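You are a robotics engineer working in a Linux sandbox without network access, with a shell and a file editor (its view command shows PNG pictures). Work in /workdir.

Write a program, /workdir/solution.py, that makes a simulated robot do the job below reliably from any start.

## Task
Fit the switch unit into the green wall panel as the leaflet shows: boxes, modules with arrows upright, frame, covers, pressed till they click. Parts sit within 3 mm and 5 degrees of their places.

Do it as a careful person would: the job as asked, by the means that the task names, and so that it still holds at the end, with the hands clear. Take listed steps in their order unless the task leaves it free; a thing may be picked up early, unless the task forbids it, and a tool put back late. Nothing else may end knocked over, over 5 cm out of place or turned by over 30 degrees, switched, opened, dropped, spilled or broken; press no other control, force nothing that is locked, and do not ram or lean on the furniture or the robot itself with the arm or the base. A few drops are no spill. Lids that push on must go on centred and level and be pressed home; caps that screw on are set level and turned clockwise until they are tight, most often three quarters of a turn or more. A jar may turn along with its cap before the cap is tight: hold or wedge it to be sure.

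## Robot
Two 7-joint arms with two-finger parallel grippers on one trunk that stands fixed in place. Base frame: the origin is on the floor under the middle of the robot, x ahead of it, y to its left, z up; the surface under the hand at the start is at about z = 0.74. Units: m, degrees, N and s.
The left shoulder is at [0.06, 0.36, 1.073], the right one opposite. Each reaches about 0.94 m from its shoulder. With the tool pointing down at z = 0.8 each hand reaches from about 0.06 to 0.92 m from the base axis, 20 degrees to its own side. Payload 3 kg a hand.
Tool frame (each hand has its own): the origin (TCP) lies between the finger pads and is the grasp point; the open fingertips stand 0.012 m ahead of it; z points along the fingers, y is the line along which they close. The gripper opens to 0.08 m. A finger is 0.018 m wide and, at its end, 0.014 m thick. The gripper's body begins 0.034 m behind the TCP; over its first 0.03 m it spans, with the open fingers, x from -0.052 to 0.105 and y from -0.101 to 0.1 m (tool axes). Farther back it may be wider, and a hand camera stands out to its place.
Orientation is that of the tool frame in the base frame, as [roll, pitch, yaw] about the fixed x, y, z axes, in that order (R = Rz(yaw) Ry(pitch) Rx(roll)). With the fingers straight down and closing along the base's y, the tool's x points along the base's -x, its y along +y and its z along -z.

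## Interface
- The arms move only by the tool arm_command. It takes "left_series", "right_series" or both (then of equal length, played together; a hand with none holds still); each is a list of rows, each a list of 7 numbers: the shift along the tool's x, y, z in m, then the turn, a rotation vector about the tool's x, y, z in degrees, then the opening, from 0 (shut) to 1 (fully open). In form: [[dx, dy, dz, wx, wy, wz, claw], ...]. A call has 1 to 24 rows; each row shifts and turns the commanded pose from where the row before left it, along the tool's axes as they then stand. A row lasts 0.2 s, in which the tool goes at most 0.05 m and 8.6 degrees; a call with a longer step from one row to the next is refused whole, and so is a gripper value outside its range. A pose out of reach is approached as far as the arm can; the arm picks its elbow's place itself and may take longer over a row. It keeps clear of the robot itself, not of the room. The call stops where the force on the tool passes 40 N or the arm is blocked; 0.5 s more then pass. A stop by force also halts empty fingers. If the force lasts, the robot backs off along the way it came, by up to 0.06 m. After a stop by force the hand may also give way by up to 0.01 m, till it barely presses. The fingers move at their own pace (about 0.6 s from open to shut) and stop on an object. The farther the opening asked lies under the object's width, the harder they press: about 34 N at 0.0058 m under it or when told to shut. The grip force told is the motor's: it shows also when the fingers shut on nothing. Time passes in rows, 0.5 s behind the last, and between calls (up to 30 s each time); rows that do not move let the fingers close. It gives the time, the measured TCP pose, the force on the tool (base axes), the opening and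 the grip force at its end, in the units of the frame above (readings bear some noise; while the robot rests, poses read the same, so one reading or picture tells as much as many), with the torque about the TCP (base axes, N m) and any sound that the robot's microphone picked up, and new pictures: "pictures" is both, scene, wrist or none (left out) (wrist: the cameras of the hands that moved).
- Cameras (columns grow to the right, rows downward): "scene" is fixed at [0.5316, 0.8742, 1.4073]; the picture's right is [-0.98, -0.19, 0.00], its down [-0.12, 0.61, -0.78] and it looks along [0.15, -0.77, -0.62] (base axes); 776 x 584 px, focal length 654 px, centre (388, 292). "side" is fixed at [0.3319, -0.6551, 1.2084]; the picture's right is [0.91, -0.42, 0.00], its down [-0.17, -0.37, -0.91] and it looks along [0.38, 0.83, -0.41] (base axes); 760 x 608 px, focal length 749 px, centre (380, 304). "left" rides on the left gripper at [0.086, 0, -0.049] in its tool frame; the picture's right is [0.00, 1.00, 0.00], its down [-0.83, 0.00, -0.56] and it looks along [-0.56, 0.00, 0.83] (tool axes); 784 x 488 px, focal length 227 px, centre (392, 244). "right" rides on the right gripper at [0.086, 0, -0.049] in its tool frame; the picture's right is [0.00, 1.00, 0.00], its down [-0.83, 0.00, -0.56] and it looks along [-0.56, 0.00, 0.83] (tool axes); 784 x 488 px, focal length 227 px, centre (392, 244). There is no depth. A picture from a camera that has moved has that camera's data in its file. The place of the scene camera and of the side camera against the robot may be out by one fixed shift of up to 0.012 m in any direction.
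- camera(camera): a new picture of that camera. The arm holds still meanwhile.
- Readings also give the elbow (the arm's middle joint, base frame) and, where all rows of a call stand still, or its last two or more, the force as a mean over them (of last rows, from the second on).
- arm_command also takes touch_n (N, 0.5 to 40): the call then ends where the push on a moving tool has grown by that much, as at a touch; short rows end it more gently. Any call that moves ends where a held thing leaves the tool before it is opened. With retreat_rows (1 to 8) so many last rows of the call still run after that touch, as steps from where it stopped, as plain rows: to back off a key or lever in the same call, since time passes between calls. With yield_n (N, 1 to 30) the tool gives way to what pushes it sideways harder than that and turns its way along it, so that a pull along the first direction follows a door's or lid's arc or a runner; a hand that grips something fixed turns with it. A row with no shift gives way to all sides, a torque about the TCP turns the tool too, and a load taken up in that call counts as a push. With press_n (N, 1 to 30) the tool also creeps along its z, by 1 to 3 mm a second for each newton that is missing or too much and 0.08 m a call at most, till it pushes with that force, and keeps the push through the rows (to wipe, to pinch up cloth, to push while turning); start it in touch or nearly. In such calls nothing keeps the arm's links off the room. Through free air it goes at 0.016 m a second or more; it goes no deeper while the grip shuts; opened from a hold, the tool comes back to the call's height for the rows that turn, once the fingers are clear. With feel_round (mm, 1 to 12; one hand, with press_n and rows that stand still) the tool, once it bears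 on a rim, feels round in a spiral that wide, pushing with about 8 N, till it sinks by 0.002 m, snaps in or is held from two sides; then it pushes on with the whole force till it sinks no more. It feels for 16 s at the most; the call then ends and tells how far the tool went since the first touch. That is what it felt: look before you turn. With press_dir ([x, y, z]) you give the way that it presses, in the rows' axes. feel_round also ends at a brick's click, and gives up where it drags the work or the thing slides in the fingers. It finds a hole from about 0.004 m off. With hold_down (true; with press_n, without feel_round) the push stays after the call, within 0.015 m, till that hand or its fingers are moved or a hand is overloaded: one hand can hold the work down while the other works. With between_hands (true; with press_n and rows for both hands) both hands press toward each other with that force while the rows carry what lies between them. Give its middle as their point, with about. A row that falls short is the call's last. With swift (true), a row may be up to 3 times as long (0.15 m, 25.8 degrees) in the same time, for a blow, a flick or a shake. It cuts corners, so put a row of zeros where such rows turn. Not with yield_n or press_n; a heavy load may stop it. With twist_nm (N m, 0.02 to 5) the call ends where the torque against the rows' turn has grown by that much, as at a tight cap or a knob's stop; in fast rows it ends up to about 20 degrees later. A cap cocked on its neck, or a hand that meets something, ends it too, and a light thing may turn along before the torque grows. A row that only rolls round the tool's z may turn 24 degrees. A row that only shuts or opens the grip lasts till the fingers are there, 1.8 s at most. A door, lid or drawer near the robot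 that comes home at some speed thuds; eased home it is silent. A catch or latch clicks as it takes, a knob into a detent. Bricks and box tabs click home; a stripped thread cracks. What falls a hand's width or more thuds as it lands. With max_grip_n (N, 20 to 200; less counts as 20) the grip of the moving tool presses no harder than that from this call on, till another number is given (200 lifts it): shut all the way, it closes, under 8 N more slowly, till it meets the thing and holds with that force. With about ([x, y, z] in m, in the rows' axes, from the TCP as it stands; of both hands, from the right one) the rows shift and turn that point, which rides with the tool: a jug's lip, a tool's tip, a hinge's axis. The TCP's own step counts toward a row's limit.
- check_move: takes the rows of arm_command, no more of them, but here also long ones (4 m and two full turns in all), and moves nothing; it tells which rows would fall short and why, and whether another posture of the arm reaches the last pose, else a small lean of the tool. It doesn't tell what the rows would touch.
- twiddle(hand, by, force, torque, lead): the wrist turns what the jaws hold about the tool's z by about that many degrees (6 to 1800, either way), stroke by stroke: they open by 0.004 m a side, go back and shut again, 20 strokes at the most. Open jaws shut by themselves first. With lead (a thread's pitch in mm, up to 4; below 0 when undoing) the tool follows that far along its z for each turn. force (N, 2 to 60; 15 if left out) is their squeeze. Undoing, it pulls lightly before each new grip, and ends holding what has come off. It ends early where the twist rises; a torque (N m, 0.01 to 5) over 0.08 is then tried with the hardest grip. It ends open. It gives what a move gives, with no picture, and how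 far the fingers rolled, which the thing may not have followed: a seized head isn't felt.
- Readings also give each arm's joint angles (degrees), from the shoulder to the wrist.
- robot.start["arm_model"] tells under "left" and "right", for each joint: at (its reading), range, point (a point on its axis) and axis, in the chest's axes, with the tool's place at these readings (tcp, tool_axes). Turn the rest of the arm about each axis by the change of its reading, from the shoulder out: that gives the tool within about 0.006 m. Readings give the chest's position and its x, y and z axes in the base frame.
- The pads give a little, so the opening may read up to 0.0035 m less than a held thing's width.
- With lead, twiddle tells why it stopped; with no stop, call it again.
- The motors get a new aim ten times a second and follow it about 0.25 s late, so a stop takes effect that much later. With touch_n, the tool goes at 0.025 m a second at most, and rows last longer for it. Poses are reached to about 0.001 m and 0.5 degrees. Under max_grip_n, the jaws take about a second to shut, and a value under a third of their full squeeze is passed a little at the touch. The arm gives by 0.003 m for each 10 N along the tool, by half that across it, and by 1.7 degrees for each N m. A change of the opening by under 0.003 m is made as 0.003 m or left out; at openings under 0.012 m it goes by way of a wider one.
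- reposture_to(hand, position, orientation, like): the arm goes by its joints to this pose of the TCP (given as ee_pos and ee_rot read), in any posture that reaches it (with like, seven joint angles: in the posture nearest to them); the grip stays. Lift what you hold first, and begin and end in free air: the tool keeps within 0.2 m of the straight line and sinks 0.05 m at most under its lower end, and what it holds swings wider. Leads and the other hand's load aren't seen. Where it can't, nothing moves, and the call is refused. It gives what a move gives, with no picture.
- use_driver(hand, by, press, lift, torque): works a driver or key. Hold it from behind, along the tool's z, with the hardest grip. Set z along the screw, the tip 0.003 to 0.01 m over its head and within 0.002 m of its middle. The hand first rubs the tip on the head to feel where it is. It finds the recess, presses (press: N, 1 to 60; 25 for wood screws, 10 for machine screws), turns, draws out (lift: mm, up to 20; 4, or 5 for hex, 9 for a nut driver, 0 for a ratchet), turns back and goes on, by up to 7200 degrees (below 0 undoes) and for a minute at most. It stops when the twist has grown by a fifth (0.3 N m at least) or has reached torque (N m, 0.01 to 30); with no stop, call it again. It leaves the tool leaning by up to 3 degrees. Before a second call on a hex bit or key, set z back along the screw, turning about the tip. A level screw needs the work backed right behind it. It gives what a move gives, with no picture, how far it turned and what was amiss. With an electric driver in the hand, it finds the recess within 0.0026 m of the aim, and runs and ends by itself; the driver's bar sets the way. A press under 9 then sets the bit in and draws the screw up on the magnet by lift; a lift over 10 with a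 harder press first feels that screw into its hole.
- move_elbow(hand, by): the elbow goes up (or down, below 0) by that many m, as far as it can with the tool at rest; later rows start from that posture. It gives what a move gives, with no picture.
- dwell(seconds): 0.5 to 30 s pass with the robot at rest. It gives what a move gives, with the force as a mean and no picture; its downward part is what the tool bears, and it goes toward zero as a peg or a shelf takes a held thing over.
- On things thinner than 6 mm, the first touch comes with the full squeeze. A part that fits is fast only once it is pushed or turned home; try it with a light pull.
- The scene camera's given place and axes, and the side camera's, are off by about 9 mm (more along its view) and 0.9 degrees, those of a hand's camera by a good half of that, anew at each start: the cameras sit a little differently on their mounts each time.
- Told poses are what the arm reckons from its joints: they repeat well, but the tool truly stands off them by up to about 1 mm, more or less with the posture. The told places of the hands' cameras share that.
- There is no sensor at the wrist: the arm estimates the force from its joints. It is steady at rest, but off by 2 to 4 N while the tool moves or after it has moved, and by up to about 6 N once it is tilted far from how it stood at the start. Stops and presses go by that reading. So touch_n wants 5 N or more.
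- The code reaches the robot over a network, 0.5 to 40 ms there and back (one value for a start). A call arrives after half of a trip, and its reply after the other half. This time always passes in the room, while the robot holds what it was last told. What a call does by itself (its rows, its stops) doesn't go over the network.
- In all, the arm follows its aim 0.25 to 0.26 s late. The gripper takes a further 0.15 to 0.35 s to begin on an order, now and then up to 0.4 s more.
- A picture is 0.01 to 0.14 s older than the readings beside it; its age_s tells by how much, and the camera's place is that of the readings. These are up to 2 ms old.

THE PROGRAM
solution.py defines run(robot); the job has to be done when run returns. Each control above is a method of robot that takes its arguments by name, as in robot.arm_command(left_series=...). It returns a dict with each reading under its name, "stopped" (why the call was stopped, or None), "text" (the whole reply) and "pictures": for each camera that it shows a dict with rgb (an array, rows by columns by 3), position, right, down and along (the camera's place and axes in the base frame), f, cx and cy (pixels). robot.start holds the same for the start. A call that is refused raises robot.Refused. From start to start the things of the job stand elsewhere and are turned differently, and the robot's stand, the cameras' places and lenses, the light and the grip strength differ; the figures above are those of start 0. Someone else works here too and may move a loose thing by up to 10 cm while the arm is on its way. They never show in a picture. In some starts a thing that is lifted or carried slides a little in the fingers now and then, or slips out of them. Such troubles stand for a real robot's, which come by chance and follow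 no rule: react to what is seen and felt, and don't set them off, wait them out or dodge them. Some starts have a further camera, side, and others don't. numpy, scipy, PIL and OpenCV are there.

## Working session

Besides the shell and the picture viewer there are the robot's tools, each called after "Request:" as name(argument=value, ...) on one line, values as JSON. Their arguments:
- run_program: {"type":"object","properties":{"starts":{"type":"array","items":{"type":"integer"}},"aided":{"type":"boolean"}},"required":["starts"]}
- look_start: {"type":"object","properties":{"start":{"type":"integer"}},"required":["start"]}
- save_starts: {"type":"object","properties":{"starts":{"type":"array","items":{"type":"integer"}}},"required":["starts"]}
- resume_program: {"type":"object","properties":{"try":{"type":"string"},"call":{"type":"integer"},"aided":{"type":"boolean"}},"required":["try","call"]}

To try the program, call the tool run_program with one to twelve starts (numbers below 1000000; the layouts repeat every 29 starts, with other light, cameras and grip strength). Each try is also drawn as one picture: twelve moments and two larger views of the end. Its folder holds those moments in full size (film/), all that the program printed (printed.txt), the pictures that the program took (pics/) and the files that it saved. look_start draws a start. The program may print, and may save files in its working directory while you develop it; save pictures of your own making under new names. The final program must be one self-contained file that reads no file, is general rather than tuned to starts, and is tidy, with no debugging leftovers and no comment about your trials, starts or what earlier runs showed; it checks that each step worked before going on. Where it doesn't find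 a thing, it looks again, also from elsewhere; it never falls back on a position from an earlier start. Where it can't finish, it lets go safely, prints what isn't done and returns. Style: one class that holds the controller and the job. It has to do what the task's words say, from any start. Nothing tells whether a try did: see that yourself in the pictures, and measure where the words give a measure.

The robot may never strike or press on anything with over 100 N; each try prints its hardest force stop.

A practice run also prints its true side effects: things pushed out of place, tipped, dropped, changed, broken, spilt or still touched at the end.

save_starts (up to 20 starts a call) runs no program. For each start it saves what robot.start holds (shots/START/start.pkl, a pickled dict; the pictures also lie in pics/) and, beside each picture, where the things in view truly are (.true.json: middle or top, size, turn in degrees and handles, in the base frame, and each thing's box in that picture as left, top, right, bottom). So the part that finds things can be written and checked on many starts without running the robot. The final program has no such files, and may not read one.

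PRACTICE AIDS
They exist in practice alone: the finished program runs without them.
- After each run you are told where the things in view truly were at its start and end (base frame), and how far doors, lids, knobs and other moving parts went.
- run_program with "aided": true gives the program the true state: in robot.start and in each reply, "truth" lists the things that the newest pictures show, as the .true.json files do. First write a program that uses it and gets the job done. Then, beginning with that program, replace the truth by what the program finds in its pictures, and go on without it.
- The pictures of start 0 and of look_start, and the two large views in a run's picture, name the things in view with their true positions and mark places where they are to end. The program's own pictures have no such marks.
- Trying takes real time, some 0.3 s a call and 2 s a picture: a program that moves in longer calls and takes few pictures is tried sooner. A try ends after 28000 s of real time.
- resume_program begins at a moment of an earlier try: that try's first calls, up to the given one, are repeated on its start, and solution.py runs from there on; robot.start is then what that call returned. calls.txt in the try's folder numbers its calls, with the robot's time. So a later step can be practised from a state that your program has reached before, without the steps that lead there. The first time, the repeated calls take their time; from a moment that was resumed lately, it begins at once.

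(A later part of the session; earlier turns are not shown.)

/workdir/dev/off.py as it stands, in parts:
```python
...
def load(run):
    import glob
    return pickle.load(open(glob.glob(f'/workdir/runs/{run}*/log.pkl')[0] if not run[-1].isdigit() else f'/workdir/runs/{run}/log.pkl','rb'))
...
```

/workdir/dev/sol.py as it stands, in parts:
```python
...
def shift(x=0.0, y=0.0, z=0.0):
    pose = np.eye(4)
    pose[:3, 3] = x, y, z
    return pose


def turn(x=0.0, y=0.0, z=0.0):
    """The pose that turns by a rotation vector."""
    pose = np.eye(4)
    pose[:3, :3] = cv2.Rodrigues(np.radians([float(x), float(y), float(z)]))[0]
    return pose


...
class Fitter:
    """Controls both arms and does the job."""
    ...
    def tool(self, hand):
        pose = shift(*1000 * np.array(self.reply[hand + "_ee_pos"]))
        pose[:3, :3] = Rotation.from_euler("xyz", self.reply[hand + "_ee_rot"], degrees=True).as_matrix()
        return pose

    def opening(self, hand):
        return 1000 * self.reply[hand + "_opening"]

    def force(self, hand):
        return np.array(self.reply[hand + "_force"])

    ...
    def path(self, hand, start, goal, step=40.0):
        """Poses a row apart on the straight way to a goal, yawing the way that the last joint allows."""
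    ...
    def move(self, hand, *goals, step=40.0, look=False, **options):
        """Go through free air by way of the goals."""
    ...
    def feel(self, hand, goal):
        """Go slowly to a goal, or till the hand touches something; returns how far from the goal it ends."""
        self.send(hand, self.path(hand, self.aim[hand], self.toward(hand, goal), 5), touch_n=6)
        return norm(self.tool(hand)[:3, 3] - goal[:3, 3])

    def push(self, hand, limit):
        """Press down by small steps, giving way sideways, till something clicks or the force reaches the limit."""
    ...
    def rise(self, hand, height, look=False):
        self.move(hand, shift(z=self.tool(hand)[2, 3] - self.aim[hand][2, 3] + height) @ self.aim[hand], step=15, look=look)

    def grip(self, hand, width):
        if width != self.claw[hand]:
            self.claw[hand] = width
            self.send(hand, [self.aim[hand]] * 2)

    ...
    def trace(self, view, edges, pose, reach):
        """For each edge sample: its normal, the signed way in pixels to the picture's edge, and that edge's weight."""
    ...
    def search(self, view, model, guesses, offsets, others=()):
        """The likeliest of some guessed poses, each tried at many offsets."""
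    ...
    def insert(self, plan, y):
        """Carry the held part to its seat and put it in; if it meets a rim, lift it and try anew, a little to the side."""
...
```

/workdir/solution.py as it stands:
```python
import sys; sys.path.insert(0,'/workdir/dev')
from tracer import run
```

Request:
run_program(starts=[4063,4067], aided=true)

```text
start 4063: the program ran to its end; ended at 549 s after 310 calls; force stops 0; side effects: none; picture: runs/058_start4063/film.png
truly, at the start (base frame, m): grey triple frame middle [0.8, 0.0, 0.764], turned -90.0 degrees; orange cavity box middle [0.625, 0.217, 0.775], turned -90.0 degrees; orange cavity box middle [0.625, 0.32, 0.775], turned -90.0 degrees; orange cavity box middle [0.73, 0.217, 0.775], turned -90.0 degrees; black switch module middle [0.579, -0.35, 0.772], turned 107.0 degrees; rocker cover middle [0.718, 0.33, 0.761], turned 88.0 degrees; blue dimmer module middle [0.803, -0.212, 0.772], turned 88.0 degrees; knob cover middle [0.788, -0.317, 0.764], turned -164.0 degrees; red socket module middle [0.532, -0.145, 0.76], turned 81.0 degrees; socket cover middle [0.868, 0.193, 0.757], turned 175.0 degrees; green wall panel middle [0.65, 0.0, 0.784], turned -90.0 degrees; switch kit board middle [0.71, 0.0, 0.75], turned -90.0 degrees
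truly, at the end (base frame, m): grey triple frame middle [0.652, 0.0, 0.824], turned -90.0 degrees; orange cavity box middle [0.652, -0.071, 0.794], turned -121.0 degrees; orange cavity box middle [0.652, 0.0, 0.794], turned -123.0 degrees; orange cavity box middle [0.652, 0.071, 0.794], turned -92.0 degrees; black switch module middle [0.652, 0.071, 0.811], turned -90.0 degrees; rocker cover middle [0.652, 0.071, 0.83], turned -90.0 degrees; blue dimmer module middle [0.652, 0.0, 0.811], turned -89.0 degrees; knob cover middle [0.652, 0.0, 0.834], turned 180.0 degrees; red socket module middle [0.652, -0.071, 0.811], turned -90.0 degrees; socket cover middle [0.652, -0.071, 0.831], turned 90.0 degrees
Trying again: the right hand was stopped: stopped in row 2 (right hand): the held thing left the tool; the commanded pose is now the measured one.

start 4067: the program ran to its end; ended at 447 s after 268 calls; force stops 0; side effects: none; picture: runs/058_start4067/film.png
truly, at the start (base frame, m): grey triple frame middle [0.8, 0.05, 0.764], turned -90.0 degrees; orange cavity box middle [0.625, 0.267, 0.775], turned -90.0 degrees; orange cavity box middle [0.625, 0.37, 0.775], turned -90.0 degrees; orange cavity box middle [0.73, 0.267, 0.775], turned -90.0 degrees; black switch module middle [0.541, -0.289, 0.76], turned -5.0 degrees; rocker cover middle [0.793, 0.368, 0.761], turned -180.0 degrees; blue dimmer module middle [0.769, -0.179, 0.772], turned 128.0 degrees; knob cover middle [0.749, -0.297, 0.764], turned 44.0 degrees; red socket module middle [0.527, -0.083, 0.76], turned 118.0 degrees; socket cover middle [0.844, 0.222, 0.761], turned 119.0 degrees; green wall panel middle [0.65, 0.05, 0.784], turned -90.0 degrees; switch kit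 board middle [0.71, 0.05, 0.75], turned -90.0 degrees
truly, at the end (base frame, m): grey triple frame middle [0.651, 0.049, 0.824], turned -90.0 degrees; orange cavity box middle [0.651, 0.12, 0.794], turned -95.0 degrees; orange cavity box middle [0.651, 0.049, 0.794], turned -122.0 degrees; orange cavity box middle [0.651, -0.022, 0.794], turned -118.0 degrees; black switch module middle [0.651, 0.12, 0.811], turned -89.0 degrees; rocker cover middle [0.651, 0.12, 0.83], turned -91.0 degrees; blue dimmer module middle [0.651, 0.049, 0.811], turned -90.0 degrees; knob cover middle [0.651, 0.049, 0.834], turned 91.0 degrees; red socket module middle [0.651, -0.022, 0.811], turned -90.0 degrees; socket cover middle [0.651, -0.022, 0.831], turned 91.0 degrees
```

```bash
cd /workdir && cp dev/final_v3.py solution.py; grep -l "pop" runs/*/trace.txt | wc -l; ls runs/*/trace.txt | wc -l; for f in $(grep -l "pop" runs/*/trace.txt); do echo "== $f"; grep -n -B3 -A3 "pop" $f | cut -c1-190 | head -40; done | head -220
```

```text
1
63
== runs/012_start3/trace.txt
130-[229 430s]   seat rocker cover ('0.24 -0.79 5.73 -0.31 0.91 -0.47', 0.77)
131-      call 231 t 432.7 | stopped in row 3 (left hand): the force on the tool changed by as much as was asked; the commanded pose now li []
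132-[231 433s]    feel miss 18.4 0.26 -0.27 18.38 F [-0.7  0.9  0.3]
133:      call 241 t 440.1 | stopped in row 1 (left hand): the force on the tool passed its limit at 41 N (the readings are from after the  ['heard: pop']
134-[241 440s]    push False F [-0.5  0.5  0.2] z 856.8
135-      call 242 t 441.6 |  ['heard: snap']
136-[242 442s]   seat rocker cover ('-0.62 0.64 0.41 -0.08 0.79 1.49', 0.78)
```

```bash
cd /workdir && sed -n 100,150p runs/012_start3/trace.txt | cut -c1-260; echo; cat runs/*/trace.txt | grep -o "heard: [^']*" | sort | uniq -c | sort -rn | head -20; echo; sed -n 1,400p runs/058_start4067/trace.txt | grep -v "held m" | cut -c1-200 | sed -n 40,140p
```

```text
[172 360s]    held m0.86 in tool -4.34 -0.15 9.73 | on panel 0.85 -71.45 32.49 -0.38 -0.67 -179.81 | panel m0.83 651.52 0.58 814.94 -0.14 0.31 0.08
[173 362s]    held m0.87 in tool -4.35 -0.15 9.74 | on panel 0.03 -70.93 32.53 -0.07 -0.01 -179.80 | panel m0.82 651.35 0.47 815.07 -0.08 0.33 0.16
      call 175 t 363.9 | stopped in row 4 (left hand): the force on the tool changed by as much as was asked; the commanded pose now li []
[175 364s]    feel miss 7.6 0.24 -0.10 7.63 F [-0.6 -0.2 -1. ]
[176 365s]    held m0.87 in tool -4.29 -0.15 9.71 | on panel -0.73 -70.69 44.75 0.56 -0.24 179.98 | panel m0.73 651.79 0.36 814.92 -0.14 0.42 0.25
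[177 367s]    held m0.86 in tool -4.32 -0.15 9.70 | on panel -0.26 -71.11 32.54 0.05 -0.25 -179.89 | panel m0.72 651.87 0.45 814.94 -0.12 0.42 0.19
      call 179 t 369.6 | stopped in row 4 (left hand): the force on the tool changed by as much as was asked; the commanded pose now li []
[179 370s]    feel miss 2.8 -0.15 0.25 2.75 F [-1.6  0.6  1.1]
[181 372s]   seat socket cover ('-0.70 0.08 1.57 0.50 -0.23 -0.30', 0.9)
      call 184 t 376.9 | stopped in row 4 (left hand): the force on the tool changed by as much as was asked; the commanded pose now li []
[184 377s]    feel miss 8.3 -0.07 0.24 8.30 F [ 0.2 -0.5 -2.4]
      call 188 t 379.7 |  ['heard: snap']
[188 380s]    push True F [-5.   3.9 13.8] z 846.6
[189 381s]   seat socket cover ('-0.50 0.22 0.30 -0.21 -0.25 -0.14', 0.9)
[189 381s] PLAN rocker cover 71.0 left (180, 0) lean 0 cost 3 gape 70 
[191 386s]  confirm True rocker cover 1.01 718.30 330.25 763.19 yaw 178.7 tilt 0.5
[193 389s]    feel miss 0.5 0.41 0.33 -0.09 F [-1.  -0.5 -0.3]
[195 392s]  fetched op 54.4
[197 398s]    held m0.75 in tool 0.17 -0.06 3.18 | on panel 0.83 71.57 43.14 0.10 -1.10 -0.07 | panel m0.68 651.65 -0.32 815.59 -0.01 0.16 0.20
[198 400s]    held m0.78 in tool 0.34 -0.03 3.02 | on panel 0.58 69.80 32.85 -0.10 -0.22 0.05 | panel m0.68 651.54 -0.38 815.60 0.01 0.20 0.23
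[199 401s]    held m0.79 in tool 0.29 -0.05 3.07 | on panel 0.18 71.33 31.75 -0.01 -0.23 -0.03 | panel m0.66 651.61 -0.28 815.65 0.02 0.18 0.23
[201 403s]    feel miss 2.4 0.90 -1.37 1.79 F [ 0.  -0.5  1.6]
[203 406s]   seat rocker cover ('0.70 -0.56 5.94 0.03 1.39 -0.32', 0.79)
      call 206 t 410.3 | stopped in row 3 (left hand): the force on the tool changed by as much as was asked; the commanded pose now li []
[206 410s]    feel miss 18.2 0.74 0.08 18.20 F [-0.7 -0.6 -0.6]
[216 417s]    push False F [-12.    8.7  34.4] z 856.3
[217 419s]   seat rocker cover ('0.31 -0.75 5.63 -0.21 1.30 -0.40', 0.8)
      call 219 t 421.9 | stopped in row 3 (left hand): the force on the tool changed by as much as was asked; the commanded pose now li []
[219 422s]    feel miss 18.1 -0.36 -0.30 18.10 F [-0.6  0.4  0.9]
[228 428s]    push False F [-14.9   9.2  34.7] z 856.4
[229 430s]   seat rocker cover ('0.24 -0.79 5.73 -0.31 0.91 -0.47', 0.77)
      call 231 t 432.7 | stopped in row 3 (left hand): the force on the tool changed by as much as was asked; the commanded pose now li []
[231 433s]    feel miss 18.4 0.26 -0.27 18.38 F [-0.7  0.9  0.3]
      call 241 t 440.1 | stopped in row 1 (left hand): the force on the tool passed its limit at 41 N (the readings are from after the  ['heard: pop']
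[241 440s]    push False F [-0.5  0.5  0.2] z 856.8
      call 242 t 441.6 |  ['heard: snap']
[242 442s]   seat rocker cover ('-0.62 0.64 0.41 -0.08 0.79 1.49', 0.78)
[242 442s] PLAN knob cover 0.0 right (90, 0) lean 0 cost 3 gape 70 
[245 453s]  confirm True knob cover 0.92 788.25 -317.65 764.30 yaw 16.5 tilt 0.6
[247 456s]    feel miss 1.1 -0.14 -0.57 0.90 F [0.  1.5 0.5]
[249 458s]  fetched op 54.1
[250 461s]    held m0.85 in tool -0.46 -0.05 3.65 | on panel -0.92 0.95 42.22 -0.39 -0.16 0.52 | panel m0.72 652.75 -1.30 816.53 -0.03 0.30 -0.04
[251 463s]    held m0.83 in tool -0.34 -0.12 3.70 | on panel 0.68 -0.44 32.78 -0.50 0.59 0.19 | panel m0.70 652.57 -1.11 816.33 -0.04 0.27 0.01
[252 464s]    held m0.81 in tool -0.33 -0.11 3.71 | on panel -0.43 -0.04 32.50 -0.09 -0.32 -0.07 | panel m0.70 652.57 -1.14 816.30 -0.11 0.35 -0.02
[254 466s]    feel miss 0.7 0.52 0.29 0.34 F [ 0.7 -0.6  2. ]
[256 469s]   seat knob cover ('1.05 1.90 2.24 -2.16 1.23 0.06', 0.72)
      call 259 t 473.9 | stopped in row 4 (right hand): the force on the tool changed by as much as was asked; the commanded pose now l []
[259 474s]    feel miss 12.5 0.38 -0.42 12.53 F [ 1.3 -2.3  0.7]
      call 263 t 476.7 |  ['heard: snap']
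[263 477s]    push True F [-1.1 -6.3 17.6] z 857.5
[264 478s]   seat knob cover ('-0.29 2.31 1.23 2.69 0.05 0.18', 0.65)

    390 heard: snap
      5 heard: thud
      1 heard: pop

[88 203s] PLAN dimmer module 0.0 right (90, 0) lean 5 cost 11 gape 62 
[91 212s]  confirm True dimmer module 0.95 769.34 -180.16 779.64 yaw -141.9 tilt 0.7
[93 214s]    feel miss 0.5 0.13 -0.42 0.13 F [-0.5  0.7  3. ]
[95 217s]  fetched op 41.300000000000004
[100 227s]    feel miss 0.8 -0.13 0.32 -0.68 F [0.8 0.1 0.2]
      call 105 t 231.6 | stopped in row 2 (right hand): the force on the tool changed by as much as was asked; the commanded pose now l []
[105 232s]    feel miss 2.0 -0.40 0.58 1.82 F [1.2 1.3 1.4]
      call 109 t 234.6 |  ['heard: snap']
[109 235s]    push 1 F [-2.5 -0.9 16.3] z 832.1
[112 238s]   seat dimmer module ('-0.01 0.63 -0.43 0.19 0.21 0.16', 0.78)
[112 238s] PLAN switch module 71.0 right (0, 0) lean 0 cost 2 gape 62 
[114 243s]  confirm True switch module 0.90 541.10 -289.12 767.77 yaw 85.4 tilt 0.3
[116 245s]    feel miss 0.6 0.23 0.58 0.13 F [0.8 1.1 2.3]
[118 248s]  fetched op 41.300000000000004
[125 258s]    feel miss 0.9 0.60 -0.58 -0.34 F [ 0.8 -0.3  1.8]
[131 264s]    feel miss 1.7 0.75 0.10 1.55 F [2.7 0.5 3.1]
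      call 136 t 267.2 |  ['heard: snap']
[136 267s]    push 1 F [-3.4 -5.3 22.1] z 831.5
[139 271s]   seat switch module ('-0.23 0.27 0.47 -0.57 0.29 0.08', 0.74)
[139 271s] PLAN socket module -71.0 right (180, 0) lean 0 cost 3 gape 62 
[141 274s]  confirm True socket module 1.00 527.65 -83.13 767.86 yaw -151.9 tilt 0.2
[143 277s]    feel miss 0.3 0.19 0.21 0.04 F [1.6 0.1 1.3]
[145 280s]  fetched op 41.300000000000004
[152 292s]    feel miss 0.5 -0.44 0.28 0.08 F [1.6 0.  2. ]
      call 156 t 295.5 | stopped in row 2 (right hand): the force on the tool changed by as much as was asked; the commanded pose now l []
[156 296s]    feel miss 1.7 0.34 0.26 1.64 F [ 1.1 -0.7  0.4]
      call 160 t 298.4 |  ['heard: snap']
[160 298s]    push 1 F [-5.7 -3.2 18.6] z 831.6
[163 302s]   seat socket module ('-0.67 0.03 -0.40 -0.22 0.20 -0.20', 0.78)
[163 302s] PLAN frame 0.0 left (180, 35.5) lean 5 cost 9 gape 36 
[167 315s]  confirm True frame 1.15 799.87 49.87 768.97 yaw -0.1 tilt 0.0
[169 318s]    feel miss 0.9 0.29 -0.77 0.29 F [ 0.1  2.1 -0.7]
[171 320s]  fetched op 25.9
[178 328s]    feel miss 1.9 -0.56 -1.44 -1.05 F [-0.9  0.3 -0.6]
[180 330s]   seat frame ('0.10 1.36 -0.20 -0.16 -0.05 -0.16', 0.9)
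[180 330s] PLAN socket cover -71.0 left (180, 0) lean 5 cost 12 gape 70 
[182 334s]  confirm True socket cover 1.07 844.22 221.88 764.31 yaw 28.8 tilt 0.3
[184 337s]    feel miss 0.8 -0.05 -0.40 -0.65 F [-0.3  0.3  1. ]
[186 340s]  fetched op 54.1
[193 349s]    feel miss 1.1 -0.48 0.67 -0.76 F [-0.5 -0.5 -1.1]
[198 354s]    feel miss 0.9 0.21 -0.60 0.62 F [-0.9 -0.9 -0.1]
[200 356s]   seat socket cover ('-0.23 -0.05 1.26 0.05 0.53 0.37', 0.92)
      call 203 t 361.0 | stopped in row 4 (left hand): the force on the tool changed by as much as was asked; the commanded pose now li []
[203 361s]    feel miss 7.2 1.00 0.38 7.14 F [-1.   1.4  0.5]
      call 209 t 365.4 |  ['heard: snap']
[209 365s]    push 1 F [-5.2  5.1 23.1] z 846.5
[210 367s]   seat socket cover ('-0.20 -0.15 0.28 -0.06 0.42 0.29', 0.9)
[210 367s] PLAN rocker cover 71.0 left (0, 0) lean 0 cost 2 gape 70 
[212 372s]  confirm True rocker cover 1.05 793.23 368.05 763.58 yaw -89.7 tilt 0.2
[214 375s]    feel miss 0.5 -0.24 -0.06 0.42 F [-0.5  1.4  1.2]
[216 378s]  fetched op 54.1
[223 387s]    feel miss 0.6 0.54 0.21 0.29 F [-0.1  0.4  1. ]
[229 392s]    feel miss 0.8 0.15 -0.60 0.43 F [0.2 0.5 1.3]
[231 395s]   seat rocker cover ('0.82 -0.23 -0.52 0.71 -0.48 -0.42', 0.8)
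      call 234 t 399.9 | stopped in row 4 (left hand): the force on the tool changed by as much as was asked; the commanded pose now li []
[234 400s]    feel miss 12.7 0.81 0.15 12.67 F [-1.7  1.2  1.9]
      call 238 t 402.8 |  ['heard: snap']
[238 403s]    push 1 F [-6.1  4.3 17.7] z 849.9
[239 404s]   seat rocker cover ('0.64 0.30 -1.61 0.34 -0.17 -0.92', 0.78)
[239 404s] PLAN knob cover 0.0 right (0, 0) lean 0 cost 2 gape 70 
[242 413s]  confirm True knob cover 0.87 749.31 -297.56 764.57 yaw 43.7 tilt 0.6
[244 416s]    feel miss 0.9 0.25 -0.07 -0.87 F [ 1.  -0.7  1.5]
[246 418s]  fetched op 54.1
[253 428s]    feel miss 1.2 -0.58 0.92 -0.54 F [1.7 0.1 1.8]
[256 431s]    feel miss 0.6 0.30 -0.43 0.23 F [ 1.  -0.7  1.4]
[258 434s]   seat knob cover ('-0.08 0.22 1.45 0.28 0.33 1.01', 0.74)
      call 261 t 438.0 | stopped in row 3 (right hand): the force on the tool changed by as much as was asked; the commanded pose now l []
[261 438s]    feel miss 13.2 0.27 0.18 13.23 F [0.4 0.  2. ]
      call 266 t 441.7 |  ['heard: snap']
[266 442s]    push 1 F [-4.1 -4.  22.4] z 858.0
[267 443s]   seat knob cover ('0.01 -0.21 0.47 0.29 -0.10 0.97', 0.76)
```

```bash
cd /workdir && cat runs/057_start4067/pics/242_left.json; echo; cat runs/057_start4067/pics/259_left.json; echo; cat runs/057_start4067/pics/000_left.json; echo; python3 - <<'E'
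import pickle
L=pickle.load(open('/workdir/runs/058_start4067/log.pkl','rb'))
import glob,os
fs=[os.path.basename(f) for f in sorted(glob.glob('/workdir/runs/058_start4067/pics/*.png'))][4:]
print([(e['call'],f[:3]) for e,f in zip(L,fs)])
print(L[-1]['read']['text'])
E
```

```text
{"position": [0.7303, -0.0213, 0.9435], "right": [-0.0082, -1.0, 0.0006], "down": [-0.8755, 0.0075, 0.4832], "along": [-0.4831, 0.0035, -0.8755], "f": 227.2, "cx": 392.0, "cy": 244.0, "age_s": 0.025}
{"position": [0.734, -0.0208, 0.9407], "right": [-0.0105, -0.9999, -0.0014], "down": [-0.8262, 0.0079, 0.5633], "along": [-0.5633, 0.0072, -0.8262], "f": 227.2, "cx": 392.0, "cy": 244.0, "age_s": 0.042}
{"position": [0.4934, 0.2919, 1.1094], "right": [-0.0006, 1.0, 0.0011], "down": [0.8274, -0.0002, 0.5616], "along": [0.5616, 0.0012, -0.8274], "f": 227.2, "cx": 392.0, "cy": 244.0, "age_s": 0.026}
[(1, '001'), (3, '003'), (4, '005'), (5, '006'), (6, '007'), (7, '009'), (8, '010'), (10, '014'), (11, '015'), (14, '020'), (15, '021'), (16, '023'), (17, '024'), (18, '026'), (19, '027'), (21, '031'), (22, '032'), (27, '038'), (28, '040'), (35, '048'), (43, '057'), (45, '059'), (50, '065'), (51, '067'), (57, '073'), (65, '082'), (67, '084'), (72, '090'), (73, '091'), (80, '099'), (88, '108'), (91, '112'), (96, '117'), (97, '119'), (101, '123'), (112, '135'), (114, '137'), (119, '143'), (120, '144'), (126, '150'), (139, '164'), (141, '166'), (146, '172'), (147, '173'), (153, '180'), (163, '190'), (167, '195'), (172, '200'), (173, '201'), (180, '209'), (182, '211'), (187, '216'), (188, '218'), (194, '224'), (200, '230'), (210, '241'), (212, '243'), (217, '248'), (218, '250'), (224, '256'), (231, '263'), (239, '272'), (242, '275'), (247, '280'), (248, '281'), (254, '288'), (258, '292'), (267, '301')]
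time: 443.2
left_ee_pos: [0.3895, 0.4296, 1.0996]
left_ee_rot: [179.9, 0.1, 179.8]
left_force: [-0.5, 0.7, 0.5]
left_moment: [-0.18, -0.05, 0.04]
left_opening: 0.0
left_grip_force: 27.8
left_joint angles: [6.0, -41.4, -15.5, 150.8, -10.9, 69.8, -2.1]
left_elbow: [-0.0859, 0.3979, 1.3628]
right_ee_pos: [0.651, 0.049, 0.903]
right_ee_rot: [-180.0, 0.0, -88.8]
right_force: [1.9, -0.2, 0.9]
right_moment: [0.14, 0.19, -0.04]
right_opening: 0.0
right_grip_force: 28.4
right_joint angles: [-5.3, 58.7, 58.4, 81.1, -51.3, 68.8, -32.1]
right_elbow: [0.3581, -0.317, 1.201]
right joints allow a turn about the tool's z of: [160.0, -180.0]
chest position: [-0.0001, -0.0001, 1.073]
chest axes: [[1.0, 0.0, 0.0], [0.0, 1.0, 0.0], [0.0, 0.0, 1.0]]
```

```bash
cd /workdir && cat > dev/exp8.py <<'E'
"""dev only: presses again from a touch, logging every call"""
from sol import *
np.set_printoptions(precision=1,suppress=True,linewidth=200)
def run(robot,hand,limits=(33,34,35)):
    F=Fitter(robot); F.hand=hand; F.claw[hand]=0
    f=F.send
    def send(*a,**k):
        r=f(*a,**k); print('  z %.1f'%F.tool(hand)[2,3],'F',F.force(hand),[l for l in F.reply['text'].split('\n') if 'heard' in l],(r or '')[:60]); return r
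    F.send=send
    print([l for l in robot.start['text'].split('\n') if 'heard' in l],robot.start['stopped'],F.tool(hand)[:3,3])
    top=F.tool(hand)
    for limit in limits:
        F.clicks=0; print('push',limit); F.push(hand,limit); print('rise'); F.rise(hand,10); F.feel(hand,shift(z=-10)@top)
    F.rise(hand,40)
E
cat > solution.py <<'E'
import sys; sys.path.insert(0,'/workdir/dev')
import exp8
def run(robot): exp8.run(robot,'left')
E
```

```text
(no output)
```

Request:
resume_program(try="057_start4067", call=214, aided=true)

```text
start 4067: the program ran to its end; ended at 427 s after 34 calls; force stops 1, the hardest at 168 N; side effects: none; picture: runs/059_start4067/film.png
truly, at the start (base frame, m): grey triple frame middle [0.8, 0.05, 0.764], turned -90.0 degrees; orange cavity box middle [0.625, 0.267, 0.775], turned -90.0 degrees; orange cavity box middle [0.625, 0.37, 0.775], turned -90.0 degrees; orange cavity box middle [0.73, 0.267, 0.775], turned -90.0 degrees; black switch module middle [0.541, -0.289, 0.76], turned -5.0 degrees; rocker cover middle [0.793, 0.368, 0.761], turned -180.0 degrees; blue dimmer module middle [0.769, -0.179, 0.772], turned 128.0 degrees; knob cover middle [0.749, -0.297, 0.764], turned 44.0 degrees; red socket module middle [0.527, -0.083, 0.76], turned 118.0 degrees; socket cover middle [0.844, 0.222, 0.761], turned 119.0 degrees; green wall panel middle [0.65, 0.05, 0.784], turned -90.0 degrees; switch kit board middle [0.71, 0.05, 0.75], turned -90.0 degrees
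truly, at the end (base frame, m): grey triple frame middle [0.652, 0.05, 0.825], turned -90.0 degrees; orange cavity box middle [0.651, -0.022, 0.794], turned -118.0 degrees; orange cavity box middle [0.651, 0.049, 0.794], turned -121.0 degrees; orange cavity box middle [0.651, 0.12, 0.794], turned -116.0 degrees; black switch module middle [0.651, 0.12, 0.812], turned -90.0 degrees; rocker cover middle [0.793, 0.368, 0.761], turned -180.0 degrees; blue dimmer module middle [0.651, 0.049, 0.812], turned -90.0 degrees; knob cover middle [0.749, -0.297, 0.764], turned 44.0 degrees; red socket module middle [0.651, -0.021, 0.811], turned -90.0 degrees; socket cover middle [0.652, -0.021, 0.832], turned 89.0 degrees; green wall panel middle [0.651, 0.049, 0.784], turned -90.0 degrees; switch kit board middle [0.71, 0.05, 0.75], turned -90.0 degrees; switch unit leaflet middle [1.007, -0.013, 0.873], turned -92.0 degrees
[] stopped in row 4 (left hand): the force on the tool changed by as much as was asked; the commanded pose now lies on the row's line, as far along as the tool got [651.5 -21.  847.9]
push 33
  z 847.7 F [-2.1  0.   4.9] [] 
  z 847.6 F [-3.6  1.8  9. ] [] 
  z 847.6 F [-4.2  1.6 12. ] [] 
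  z 847.4 F [-6.1  2.9 17.6] [] 
  z 847.2 F [-4.3  2.3 20.4] [] 
  z 846.7 F [-6.1  3.5 23. ] ['heard: snap'] 
rise
  z 856.3 F [-1.7  1.4 -1.5] [] 
  z 846.8 F [-1.5  1.2 -0.6] [] stopped in row 4 (left hand): the force on the tool changed 
push 34
  z 846.7 F [-3.8  3.   5.2] [] 
  z 846.7 F [-4.9  3.5  8.4] [] 
  z 846.6 F [-4.   2.2 11.3] [] 
  z 846.5 F [-4.3  4.2 16.5] [] 
  z 846.5 F [-3.8  3.  19.7] [] 
  z 846.4 F [-5.7  4.5 25.1] [] 
  z 846.4 F [-6.4  5.1 27.1] [] 
  z 846.4 F [-5.2  3.6 28.3] [] 
  z 846.8 F [-2.3 -0.6  3.4] ['heard: pop, pop, pop, pop'] stopped in row 1 (left hand): the force on the tool passed i
rise
  z 854.9 F [-0.5  1.5 -0.7] ['heard: snap'] 
  z 846.5 F [-0.9  1.2 -0.1] ['heard: snap'] stopped in row 4 (left hand): the force on the tool changed 
push 35
  z 846.9 F [-1.1  0.8  3.1] ['heard: pop'] 
  z 846.9 F [-1.3  1.   7.5] [] 
  z 846.8 F [-2.7  2.  11.4] [] 
  z 846.7 F [-4.6  3.3 16.7] [] 
  z 846.7 F [-3.3  3.1 19.9] ['heard: snap'] 
  z 846.6 F [-5.1  4.5 25.5] [] 
  z 846.6 F [-3.6  3.  26.5] [] 
  z 846.6 F [-5.1  3.9 30.1] [] 
  z 846.6 F [-5.7  4.6 31.9] [] 
  z 846.5 F [-4.2  2.8 33. ] [] 
  z 846.5 F [-0.6  1.4 34. ] [] 
  z 846.5 F [-1.   1.9 35.8] [] 
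rise
  z 856.1 F [-0.7  0.  -0.6] ['heard: pop'] 
  z 853.9 F [-1.6  0.4  0.7] [] stopped in row 3 (left hand): the force on the tool changed 
  z 893.1 F [-1.   1.2 -1.1] []
```

```bash
cd /workdir && cat > solution.py <<'E'
import sys; sys.path.insert(0,'/workdir/dev')
import exp8
def run(robot): exp8.run(robot,'right')
E
python3 - <<'E'
import glob,re,collections
import numpy as np
rows=collections.OrderedDict()
for f in sorted(glob.glob('/workdir/runs/*/trace.txt')):
    kind=None; out=[]
    for l in open(f):
        m=re.search(r'PLAN (\w+ ?\w*?) -?\d',l)
        if m: kind=m.group(1).split()[-1]
        m=re.search(r'push (\S+) F \[(.*?)\]',l)
        if m and kind:
            v=[float(x) for x in m.group(2).split()]
            out.append(f"{kind[0]}{'' if m.group(1) in('True','1') else '!'}{v[2]:.0f}")
    if len(out)>5: print(f.split('/')[-2],' '.join(out))
E
```

```text
010_start2 b20 b19 b17 m22 m21 m15 c20 c!35 c!34 c!35 c!34 c!34 c!35 c!34 c!35
011_start12 b20 b22 b20 m18 m21 m16 c21 c26 c19
011_start2 b20 b20 b17 m23 m21 m15 c20 c15 c20
011_start26 b21 b22 b18 m22 m17 m23 c22 c18 c20
011_start7 b20 b20 b19 m22 m19 m22 c18 c18 c17
012_start16 b1 b20 b19 m18 m23 m20
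012_start18 b22 b17 b16 m!34 m0 m20 m20 c20 c14 c16
012_start21 b20 b17 b18 m18 m21 m15 c19 c19 c23
012_start27 b20 b20 b21 m21 m24 m22 c16 c24 c19
012_start3 b16 b18 b15 m17 m19 m23 c14 c!34 c!35 c!0 c18
015_start16 b19 b20 b19 m21 m19 m20 c22 c25 c0
015_start17 b20 b23 b23 m21 m17 m20 c22 c23 c2
015_start27 b18 b21 b20 m21 m20 m20 c19 c23 c16
015_start28 b19 b20 b18 m23 m19 m22 c14 c25 c21
015_start3 b17 b21 b15 m20 m19 m22 c16 c19 c20
015_start6 b20 b20 b18 m18 m22 m23 c13 c17 c14
018_start2035 b18 b20 b19 m21 m16 m16 c18 c20 c15
018_start2041 b19 b19 b20 m15 m18 m20 c15 c24 c22
018_start2055 b18 b18 b20 m19 m20 m16 c17 c17 c16
018_start2069 b21 b21 b19 m16 m21 m23 c19 c9 c20
018_start2083 b23 b22 b19 m12 m21 m21 c21 c19 c22
018_start2097 b17 b19 b20 m20 m13 m21
018_start2111 b20 b22 b17 m17 m21 m19 c18 c22 c20
018_start2125 b20 b21 b19 m18 m18 m17 c19 c26 c17
038_start2097 b18 b18 b16 m18 m16 m16 c16 c23 c16
038_start3001 b21 b21 b23 m22 m16 m20 c20 c21 c18
038_start3002 b17 b18 b16 m19 m21 m23 c16 c23 c18
038_start3003 b19 b19 b19 m18 m21 m25 c18 c23 c21
038_start3004 b22 b21 b22 m18 m24 m28 c14 c20 c19
038_start3005 b20 b22 b18 m22 m24 m!1 m3 c18 c25 c23
041_start4007 b21 b20 b22 m16 m22 m18 c19 c25 c23
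041_start4020 b18 b20 b22 m23 m23 m21 c21 c18 c19
041_start4022 b21 b19 b20 m15 m18 m14 c19 c25 c20
042_start4007 b20 b22 b21 m16 m18 m18 c18 c28 c23
042_start4022 b20 b20 b19 m19 m20 m16 c16 c23 c19
042_start5010 b23 b23 b24 m19 m21 m19 c28 c23 c19
042_start5011 b20 b20 b22 m24 m17 m16 c21 c17 c26
042_start5012 b16 b21 b23 m18 m18 m23 c1 c22 c20
042_start5013 b20 b19 b20 m23 m19 m19 c15 c21 c26
045_start4037 b20 b14 b18 m18 m18 m17 c21 c22 c23
045_start4038 b17 b19 b18 m17 m18 m20 c18 c!34 c!36 c!36 c17
058_start4063 b17 b18 b15 m18 m21 m20 c20 c23 c23
058_start4067 b18 b19 b16 m16 m22 m19 c23 c18 c22
```

Request:
resume_program(try="057_start4063", call=160, aided=true)

```text
start 4063: the program ran to its end; ended at 367 s after 27 calls; force stops 0; side effects: none; picture: runs/060_start4063/film.png
truly, at the start (base frame, m): grey triple frame middle [0.8, 0.0, 0.764], turned -90.0 degrees; orange cavity box middle [0.625, 0.217, 0.775], turned -90.0 degrees; orange cavity box middle [0.625, 0.32, 0.775], turned -90.0 degrees; orange cavity box middle [0.73, 0.217, 0.775], turned -90.0 degrees; black switch module middle [0.579, -0.35, 0.772], turned 107.0 degrees; rocker cover middle [0.718, 0.33, 0.761], turned 88.0 degrees; blue dimmer module middle [0.803, -0.212, 0.772], turned 88.0 degrees; knob cover middle [0.788, -0.317, 0.764], turned -164.0 degrees; red socket module middle [0.532, -0.145, 0.76], turned 81.0 degrees; socket cover middle [0.868, 0.193, 0.757], turned 175.0 degrees; green wall panel middle [0.65, 0.0, 0.784], turned -90.0 degrees; switch kit board middle [0.71, 0.0, 0.75], turned -90.0 degrees
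truly, at the end (base frame, m): grey triple frame middle [0.8, 0.0, 0.764], turned -90.0 degrees; orange cavity box middle [0.652, 0.071, 0.794], turned -96.0 degrees; orange cavity box middle [0.652, 0.0, 0.794], turned -115.0 degrees; orange cavity box middle [0.652, -0.071, 0.794], turned -117.0 degrees; black switch module middle [0.652, 0.071, 0.811], turned -90.0 degrees; rocker cover middle [0.718, 0.33, 0.761], turned 88.0 degrees; blue dimmer module middle [0.652, 0.0, 0.81], turned -90.0 degrees; knob cover middle [0.788, -0.317, 0.764], turned -164.0 degrees; red socket module middle [0.652, -0.071, 0.811], turned -90.0 degrees; socket cover middle [0.868, 0.193, 0.757], turned 175.0 degrees; green wall panel middle [0.652, 0.0, 0.784], turned -90.0 degrees; switch kit board middle [0.71, 0.0, 0.75], turned -90.0 degrees; switch unit leaflet middle [1.032, -0.019, 0.873], turned -95.0 degrees
[] stopped in row 3 (right hand): the force on the tool changed by as much as was asked; the commanded pose now lies on the row's line, as far along as the tool got [651.2 -69.9 844.3]
push 33
  z 844.2 F [-0.7  0.5  4.3] [] 
  z 844.2 F [-0.6 -0.3  9.5] [] 
  z 844.1 F [-2.  -1.1 13.6] [] 
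  z 844.0 F [-3.4 -2.1 19.4] [] 
  z 843.9 F [-4.3 -2.9 23.4] [] 
  z 843.8 F [-4.1 -1.6 25.6] [] 
  z 843.7 F [-5.1 -2.5 28.9] [] 
  z 843.7 F [-3.1 -2.  30.1] [] 
  z 843.6 F [-3.8 -2.3 31.9] ['heard: snap'] 
rise
  z 852.9 F [-0.6  0.4 -0.4] ['heard: pop, pop'] 
  z 844.0 F [-0.3  1.3  0.1] ['heard: snap'] stopped in row 4 (right hand): the force on the tool changed
push 34
  z 843.9 F [-2.3  1.6  5.9] [] 
  z 844.1 F [-0.7  2.   9. ] [] 
  z 844.0 F [-3.1  0.1 15.3] [] 
  z 843.9 F [-4.4 -0.7 19. ] [] 
  z 843.9 F [-6.4 -2.1 23.4] [] 
  z 843.7 F [-5.2 -1.9 26.2] [] 
  z 843.6 F [-2.8 -1.4 27.4] ['heard: snap'] 
rise
  z 853.8 F [ 0.   1.6 -0.2] ['heard: pop, pop'] 
  z 844.2 F [-0.7  1.5  1.5] ['heard: snap'] stopped in row 4 (right hand): the force on the tool changed
push 35
  z 844.1 F [-2.1  1.3  7. ] [] 
  z 844.0 F [-0.8  1.5  9.3] [] 
  z 843.9 F [-1.7  1.  13.2] [] 
  z 842.9 F [-5.5  0.  18.4] ['heard: snap'] 
rise
  z 852.7 F [-0.1  1.7  0.2] [] 
  z 843.1 F [1.2 2.3 0.1] [] stopped in row 4 (right hand): the force on the tool changed
  z 882.7 F [ 0.3  1.6 -0.9] []
```

```bash
cd /workdir && cat > dev/exp9.py <<'E'
"""dev only: presses on the covers of a finished unit many times"""
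from sol import *
import pickle
np.set_printoptions(precision=1,suppress=True,linewidth=200)
def run(robot,hand,x,y,limit=33,rounds=6):
    F=Fitter(robot); F.hand=hand; F.claw[hand]=0
    f=F.send; log=[]
    def send(*a,**k):
        r=f(*a,**k); h=[l for l in F.reply['text'].split('\n') if 'heard' in l]
        if h or r and 'limit' in r: log.append((h,round(F.force(hand)[2]),(r or '')[20:90]))
        return r
    F.send=send
    top=F.aim[hand].copy(); top[:2,3]=x,y; rng=np.random.default_rng(0)
    for k in range(rounds):
        for dy,z in ((-71,847),(0,858),(71,850)):
            p=shift(*rng.normal(0,.7,2))@shift(y=dy)@top; p[2,3]=875
            F.move(hand,p); p=p.copy(); p[2,3]=z+6; F.move(hand,p); F.feel(hand,shift(z=-14)@p); z0=F.tool(hand)[2,3]
            F.clicks=-9; F.push(hand,limit); s='%d z %.1f %.1f F %s'%(dy,z0,F.tool(hand)[2,3],F.force(hand)); F.rise(hand,875-z); print(s,log); log.clear()
E
cat > solution.py <<'E'
import sys; sys.path.insert(0,'/workdir/dev')
import exp9
def run(robot): exp9.run(robot,'right',651,49)
E
```

```text
(no output)
```

Request:
resume_program(try="058_start4067", call=267, aided=true)

```text
start 4067: the program ran to its end; ended at 659 s after 258 calls; force stops 1, the hardest at 68 N; side effects: none; picture: runs/061_start4067/film.png
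truly, at the start (base frame, m): grey triple frame middle [0.8, 0.05, 0.764], turned -90.0 degrees; orange cavity box middle [0.625, 0.267, 0.775], turned -90.0 degrees; orange cavity box middle [0.625, 0.37, 0.775], turned -90.0 degrees; orange cavity box middle [0.73, 0.267, 0.775], turned -90.0 degrees; black switch module middle [0.541, -0.289, 0.76], turned -5.0 degrees; rocker cover middle [0.793, 0.368, 0.761], turned -180.0 degrees; blue dimmer module middle [0.769, -0.179, 0.772], turned 128.0 degrees; knob cover middle [0.749, -0.297, 0.764], turned 44.0 degrees; red socket module middle [0.527, -0.083, 0.76], turned 118.0 degrees; socket cover middle [0.844, 0.222, 0.761], turned 119.0 degrees; green wall panel middle [0.65, 0.05, 0.784], turned -90.0 degrees; switch kit board middle [0.71, 0.05, 0.75], turned -90.0 degrees
truly, at the end (base frame, m): grey triple frame middle [0.652, 0.05, 0.824], turned -91.0 degrees; orange cavity box middle [0.653, 0.121, 0.794], turned -96.0 degrees; orange cavity box middle [0.653, 0.05, 0.794], turned -123.0 degrees; orange cavity box middle [0.652, -0.021, 0.794], turned -119.0 degrees; black switch module middle [0.653, 0.121, 0.811], turned -90.0 degrees; rocker cover middle [0.653, 0.121, 0.83], turned -92.0 degrees; blue dimmer module middle [0.653, 0.05, 0.811], turned -90.0 degrees; knob cover middle [0.653, 0.05, 0.834], turned 90.0 degrees; red socket module middle [0.652, -0.021, 0.811], turned -91.0 degrees; socket cover middle [0.652, -0.021, 0.831], turned 90.0 degrees; green wall panel middle [0.653, 0.05, 0.784], turned -91.0 degrees; switch kit board middle [0.711, 0.051, 0.75], turned -90.0 degrees; switch unit leaflet middle [1.007, -0.013, 0.873], turned -92.0 degrees
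-71 z 846.7 847.5 F [-1.4 -0.3  3. ] [([], 3, 'ght hand): the force on the tool passed its limit at 68 N (the reading')]
0 z 857.7 857.7 F [-2.9 -3.7 33.5] []
71 z 850.6 850.0 F [-3.1 -3.7 33.1] []
-71 z 846.6 846.2 F [-3.4 -3.7 34.2] []
0 z 857.9 857.5 F [-3.2 -3.8 33.6] []
71 z 850.5 850.0 F [-3.9 -2.4 33.3] []
-71 z 846.9 846.5 F [-3.5 -3.9 34.1] []
0 z 858.1 857.9 F [-2.5 -4.2 33.8] []
71 z 850.6 849.7 F [-3.5 -3.5 33.5] []
-71 z 847.0 846.6 F [-3.7 -3.  34.6] []
0 z 857.7 857.7 F [-3.  -4.7 34. ] []
71 z 850.3 849.8 F [-4.1 -3.6 32.6] []
-71 z 846.6 846.2 F [-2.7 -2.4 33.2] []
0 z 857.8 857.7 F [-2.8 -3.2 33.3] []
71 z 850.4 849.8 F [-3.3 -4.2 32.8] []
-71 z 846.8 846.4 F [-3.8 -3.8 34.4] []
0 z 857.7 857.6 F [-2.4 -4.7 32.9] []
71 z 850.6 849.8 F [-2.2 -2.  32.9] []
```

```bash
cd /workdir && cat > dev/exp9.py <<'E'
"""dev only: presses on the covers of a finished unit many times"""
from sol import *
import pickle
np.set_printoptions(precision=1,suppress=True,linewidth=200)
def run(robot,hand,x,y,ways,limit=33,spread=.7):
    F=Fitter(robot); F.hand=hand; F.claw[hand]=0
    f=F.send; log=[]; last=[0]
    def send(*a,**k):
        r=f(*a,**k); h=[l for l in F.reply['text'].split('\n') if 'heard' in l]
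        if h or r and 'limit' in r: log.append((h,'before',last[0],(r or '')[57:80]))
        last[0]=round(F.force(hand)[2])
        return r
    F.send=send
    top=F.aim[hand].copy(); top[:2,3]=x,y; rng=np.random.default_rng(0)
    for dy,z,op,yaw,n in ways:
        F.grip(hand,op); zs=[]
        for k in range(n):
            p=shift(*rng.normal(0,spread,2))@shift(y=dy)@top@turn(z=yaw); p[2,3]=z+6
            if not k: F.move(hand,shift(z=875-z)@p)
            F.move(hand,p); F.feel(hand,shift(z=-14)@p); z0=F.tool(hand)[2,3]
            F.clicks=-9; F.push(hand,limit); zs.append(round(F.tool(hand)[2,3],1)); F.rise(hand,6)
            if log: print(' ',k,(p[:2,3]-(x,y+dy)),log); log.clear()
        F.rise(hand,875-z); print(dy,op,yaw,F.opening(hand),np.array(zs))
E
cat > solution.py <<'E'
import sys; sys.path.insert(0,'/workdir/dev')
import exp9
def run(robot): exp9.run(robot,'right',651,49,[(-71,847,0,0,25),(-71,853,30,0,25),(-71,847,0,-90,15)])
E
```

```text
(no output)
```

Request:
resume_program(try="058_start4067", call=267, aided=true)

```text
start 4067: the program ran to its end; ended at 1123 s after 858 calls; force stops 1, the hardest at 78 N; side effects: none; picture: runs/062_start4067/film.png
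truly, at the start (base frame, m): grey triple frame middle [0.8, 0.05, 0.764], turned -90.0 degrees; orange cavity box middle [0.625, 0.267, 0.775], turned -90.0 degrees; orange cavity box middle [0.625, 0.37, 0.775], turned -90.0 degrees; orange cavity box middle [0.73, 0.267, 0.775], turned -90.0 degrees; black switch module middle [0.541, -0.289, 0.76], turned -5.0 degrees; rocker cover middle [0.793, 0.368, 0.761], turned -180.0 degrees; blue dimmer module middle [0.769, -0.179, 0.772], turned 128.0 degrees; knob cover middle [0.749, -0.297, 0.764], turned 44.0 degrees; red socket module middle [0.527, -0.083, 0.76], turned 118.0 degrees; socket cover middle [0.844, 0.222, 0.761], turned 119.0 degrees; green wall panel middle [0.65, 0.05, 0.784], turned -90.0 degrees; switch kit board middle [0.71, 0.05, 0.75], turned -90.0 degrees
truly, at the end (base frame, m): grey triple frame middle [0.661, 0.058, 0.825], turned -89.0 degrees; orange cavity box middle [0.661, 0.129, 0.794], turned -95.0 degrees; orange cavity box middle [0.662, 0.058, 0.794], turned -121.0 degrees; orange cavity box middle [0.662, -0.013, 0.794], turned -118.0 degrees; rocker cover middle [0.66, 0.13, 0.832], turned -89.0 degrees; knob cover middle [0.661, 0.058, 0.836], turned 90.0 degrees; socket cover middle [0.662, -0.013, 0.831], turned 92.0 degrees; green wall panel middle [0.662, 0.058, 0.784], turned -89.0 degrees; switch kit board middle [0.714, 0.053, 0.75], turned -90.0 degrees; switch unit leaflet middle [1.007, -0.013, 0.873], turned -92.0 degrees
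ap'], 'before', 23, ''), (['heard: pop'], 'before', 34, '')]
  14 [0.  1.4] [(['heard: snap'], 'before', 16, ''), (['heard: pop, pop'], 'before', 34, '')]
  15 [ 0.1 -0.4] [(['heard: snap'], 'before', 16, ''), (['heard: snap'], 'before', 22, '')]
  16 [-0.3 -0.8] [(['heard: pop, pop'], 'before', 2, 'ged by as much as was a'), (['heard: snap'], 'before', 19, ''), (['heard: snap'], 'before', 23, ''), (['heard: pop, pop'], 'before', 34, '')]
  17 [-0.9  0.4] [(['heard: snap'], 'before', 16, ''), (['heard: snap'], 'before', 22, ''), (['heard: pop'], 'before', 33, '')]
  18 [0.4 0.9] [(['heard: snap'], 'before', 21, ''), (['heard: pop'], 'before', 33, '')]
  19 [-0.5  1.2] [(['heard: snap'], 'before', 22, ''), (['heard: pop, pop'], 'before', 34, '')]
  20 [-0.2  1.1] [(['heard: snap'], 'before', 2, 'ged by as much as was a'), (['heard: snap'], 'before', 23, ''), (['heard: pop, pop'], 'before', 33, '')]
  21 [-0.3 -0.5] [(['heard: snap'], 'before', 17, ''), (['heard: snap'], 'before', 24, ''), (['heard: pop, pop'], 'before', 34, '')]
  22 [0.2 0.7] [(['heard: snap'], 'before', 17, ''), (['heard: snap'], 'before', 21, ''), (['heard: pop'], 'before', 34, '')]
  23 [ 0.1 -0.4] [(['heard: snap'], 'before', 24, ''), (['heard: pop'], 'before', 32, '')]
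-71 30 0 30.099999999999998 [852.7 852.6 852.5 852.5 852.6 852.7 852.5 852.6 852.6 852.4 852.5 852.5 852.3 852.6 852.4 852.4 852.6 852.4 852.4 852.5 852.3 852.6 852.3 852.6 851.3]
  0 [0.4 0.7] [(['heard: snap'], 'before', 21, '')]
  1 [-0.1 -0.8] [(['heard: pop, pop'], 'before', 2, ''), (['heard: snap'], 'before', 16, ''), (['heard: snap'], 'before', 28, ''), (['heard: pop, pop'], 'before', 34, '')]
  2 [ 0.6 -0.9] [(['heard: snap, snap'], 'before', 20, '')]
  3 [-0.5  0.4] [(['heard: pop'], 'before', 3, 'ged by as much as was a'), (['heard: snap'], 'before', 22, '')]
  4 [-1.6  0.3] [(['heard: pop, pop'], 'before', 3, ''), (['heard: snap, snap'], 'before', 17, ''), (['heard: pop'], 'before', 34, '')]
  5 [-0.4  0.1] [(['heard: snap'], 'before', 21, ''), (['heard: pop'], 'before', 34, '')]
  6 [-0.1  0.1] [(['heard: snap'], 'before', 17, ''), (['heard: pop'], 'before', 34, '')]
  7 [ 0.5 -0.5] [(['heard: snap'], 'before', 22, ''), (['heard: pop'], 'before', 34, '')]
  8 [1.  0.5] [(['heard: snap'], 'before', 22, ''), (['heard: pop, pop'], 'before', 33, '')]
  9 [0.6 0.8] [(['heard: snap, snap'], 'before', 20, '')]
-71 0 -90 0.0 [851.4 851.5 851.5 851.4 852.3 852.1 852.5 852.1 852.3 851.8 852.4 852.2 852.5 852.4 852.3]
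```

```bash
cd /workdir && cut -c1-330 runs/062_start4067/printed.txt | head -30
```

```text
  13 [-0.5 -0.6] [(['heard: pop, pop, pop, pop, pop'], 'before', 31, 'ed its limit at 78 N (t'), (['heard: snap'], 'before', 5, '')]
  14 [-0.3  0.2] [(['heard: snap'], 'before', 20, ''), (['heard: pop, pop'], 'before', 35, '')]
  15 [-0.7 -0.1] [(['heard: snap'], 'before', 1, ''), (['heard: snap'], 'before', 24, ''), (['heard: pop, pop'], 'before', 33, '')]
  16 [-0.1  0.4] [(['heard: snap'], 'before', 1, ''), (['heard: snap'], 'before', 20, ''), (['heard: pop, pop'], 'before', 33, '')]
  17 [0.2 0.2] [(['heard: snap, snap'], 'before', 15, ''), (['heard: pop'], 'before', 35, '')]
  18 [-0.5 -0.1] [(['heard: snap'], 'before', 22, ''), (['heard: pop'], 'before', 34, '')]
  19 [0.5 1. ] [(['heard: snap'], 'before', 19, ''), (['heard: pop, pop'], 'before', 32, '')]
  20 [-0.9  1.1] [(['heard: snap'], 'before', 15, ''), (['heard: snap'], 'before', 21, ''), (['heard: pop'], 'before', 33, '')]
  21 [0.9 0.5] [(['heard: snap'], 'before', 21, ''), (['heard: pop, pop'], 'before', 33, '')]
  22 [ 0.2 -0.2] [(['heard: snap'], 'before', 14, ''), (['heard: snap'], 'before', 20, ''), (['heard: pop, pop'], 'before', 34, '')]
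  23 [1.  1.4] [(['heard: snap, snap'], 'before', 16, ''), (['heard: pop, pop'], 'before', 33, '')]
  24 [1.3 0.9] [(['heard: snap'], 'before', 15, ''), (['heard: snap'], 'before', 20, ''), (['heard: pop, pop'], 'before', 33, '')]
-71 0 0 0.0 [846.2 846.6 846.3 846.4 846.5 846.4 846.3 846.6 846.4 846.3 846.3 846.4 846.5 847.8 846.  846.2 846.3 846.4 846.6 846.4 846.3 846.5 846.4 846.5 846.2]
  0 [ 0.3 -0.8] [(['heard: snap'], 'before', 2, 'ged by as much as was a'), (['heard: snap'], 'before', 21, ''), (['heard: pop'], 'before', 35, '')]
  1 [-0.   0.5] [(['heard: snap'], 'before', 21, ''), (['heard: pop'], 'before', 35, '')]
  2 [-0.9  0.3] [(['heard: snap'], 'before', 20, ''), (['heard: pop'], 'before', 33, '')]
  3 [0.3 0.5] [(['heard: snap'], 'before', 22, ''), (['heard: pop'], 'before', 33, '')]
  4 [-0.8 -0.5] [(['heard: snap'], 'before', 16, ''), (['heard: pop'], 'before', 34, '')]
  5 [-0.3 -0.8] [(['heard: snap'], 'before', 18, ''), (['heard: pop'], 'before', 33, '')]
  6 [ 1.2 -0.3] [(['heard: snap'], 'before', 20, ''), (['heard: pop'], 'before', 33, '')]
  7 [ 0.2 -0.2] [(['heard: snap'], 'before', 21, ''), (['heard: pop, pop'], 'before', 35, '')]
  8 [1.1 0.9] [(['heard: snap'], 'before', 15, ''), (['heard: snap'], 'before', 21, ''), (['heard: pop'], 'before', 34, '')]
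  9 [ 0.4 -1.5] [(['heard: snap'], 'before', 21, ''), (['heard: pop'], 'before', 33, '')]
  10 [0.  0.5] [(['heard: snap'], 'before', 21, ''), (['heard: pop'], 'before', 33, '')]
  11 [ 0.7 -0.4] [(['heard: snap'], 'before', 22, '')]
  12 [ 1.3 -0.9] [(['heard: pop'], 'before', 3, 'ged by as much as was a'), (['heard: snap'], 'before', 21, '')]
  13 [-0.5  0.7] [(['heard: pop'], 'before', 2, 'ged by as much as was a'), (['heard: snap'], 'before', 23, ''), (['heard: pop'], 'before', 34, '')]
  14 [0.  1.4] [(['heard: snap'], 'before', 16, ''), (['heard: pop, pop'], 'before', 34, '')]
  15 [ 0.1 -0.4] [(['heard: snap'], 'before', 16, ''), (['heard: snap'], 'before', 22, '')]
  16 [-0.3 -0.8] [(['heard: pop, pop'], 'before', 2, 'ged by as much as was a'), (['heard: snap'], 'before', 19, ''), (['heard: snap'], 'before', 23, ''), (['heard: pop, pop'], 'before', 34, '')]
```

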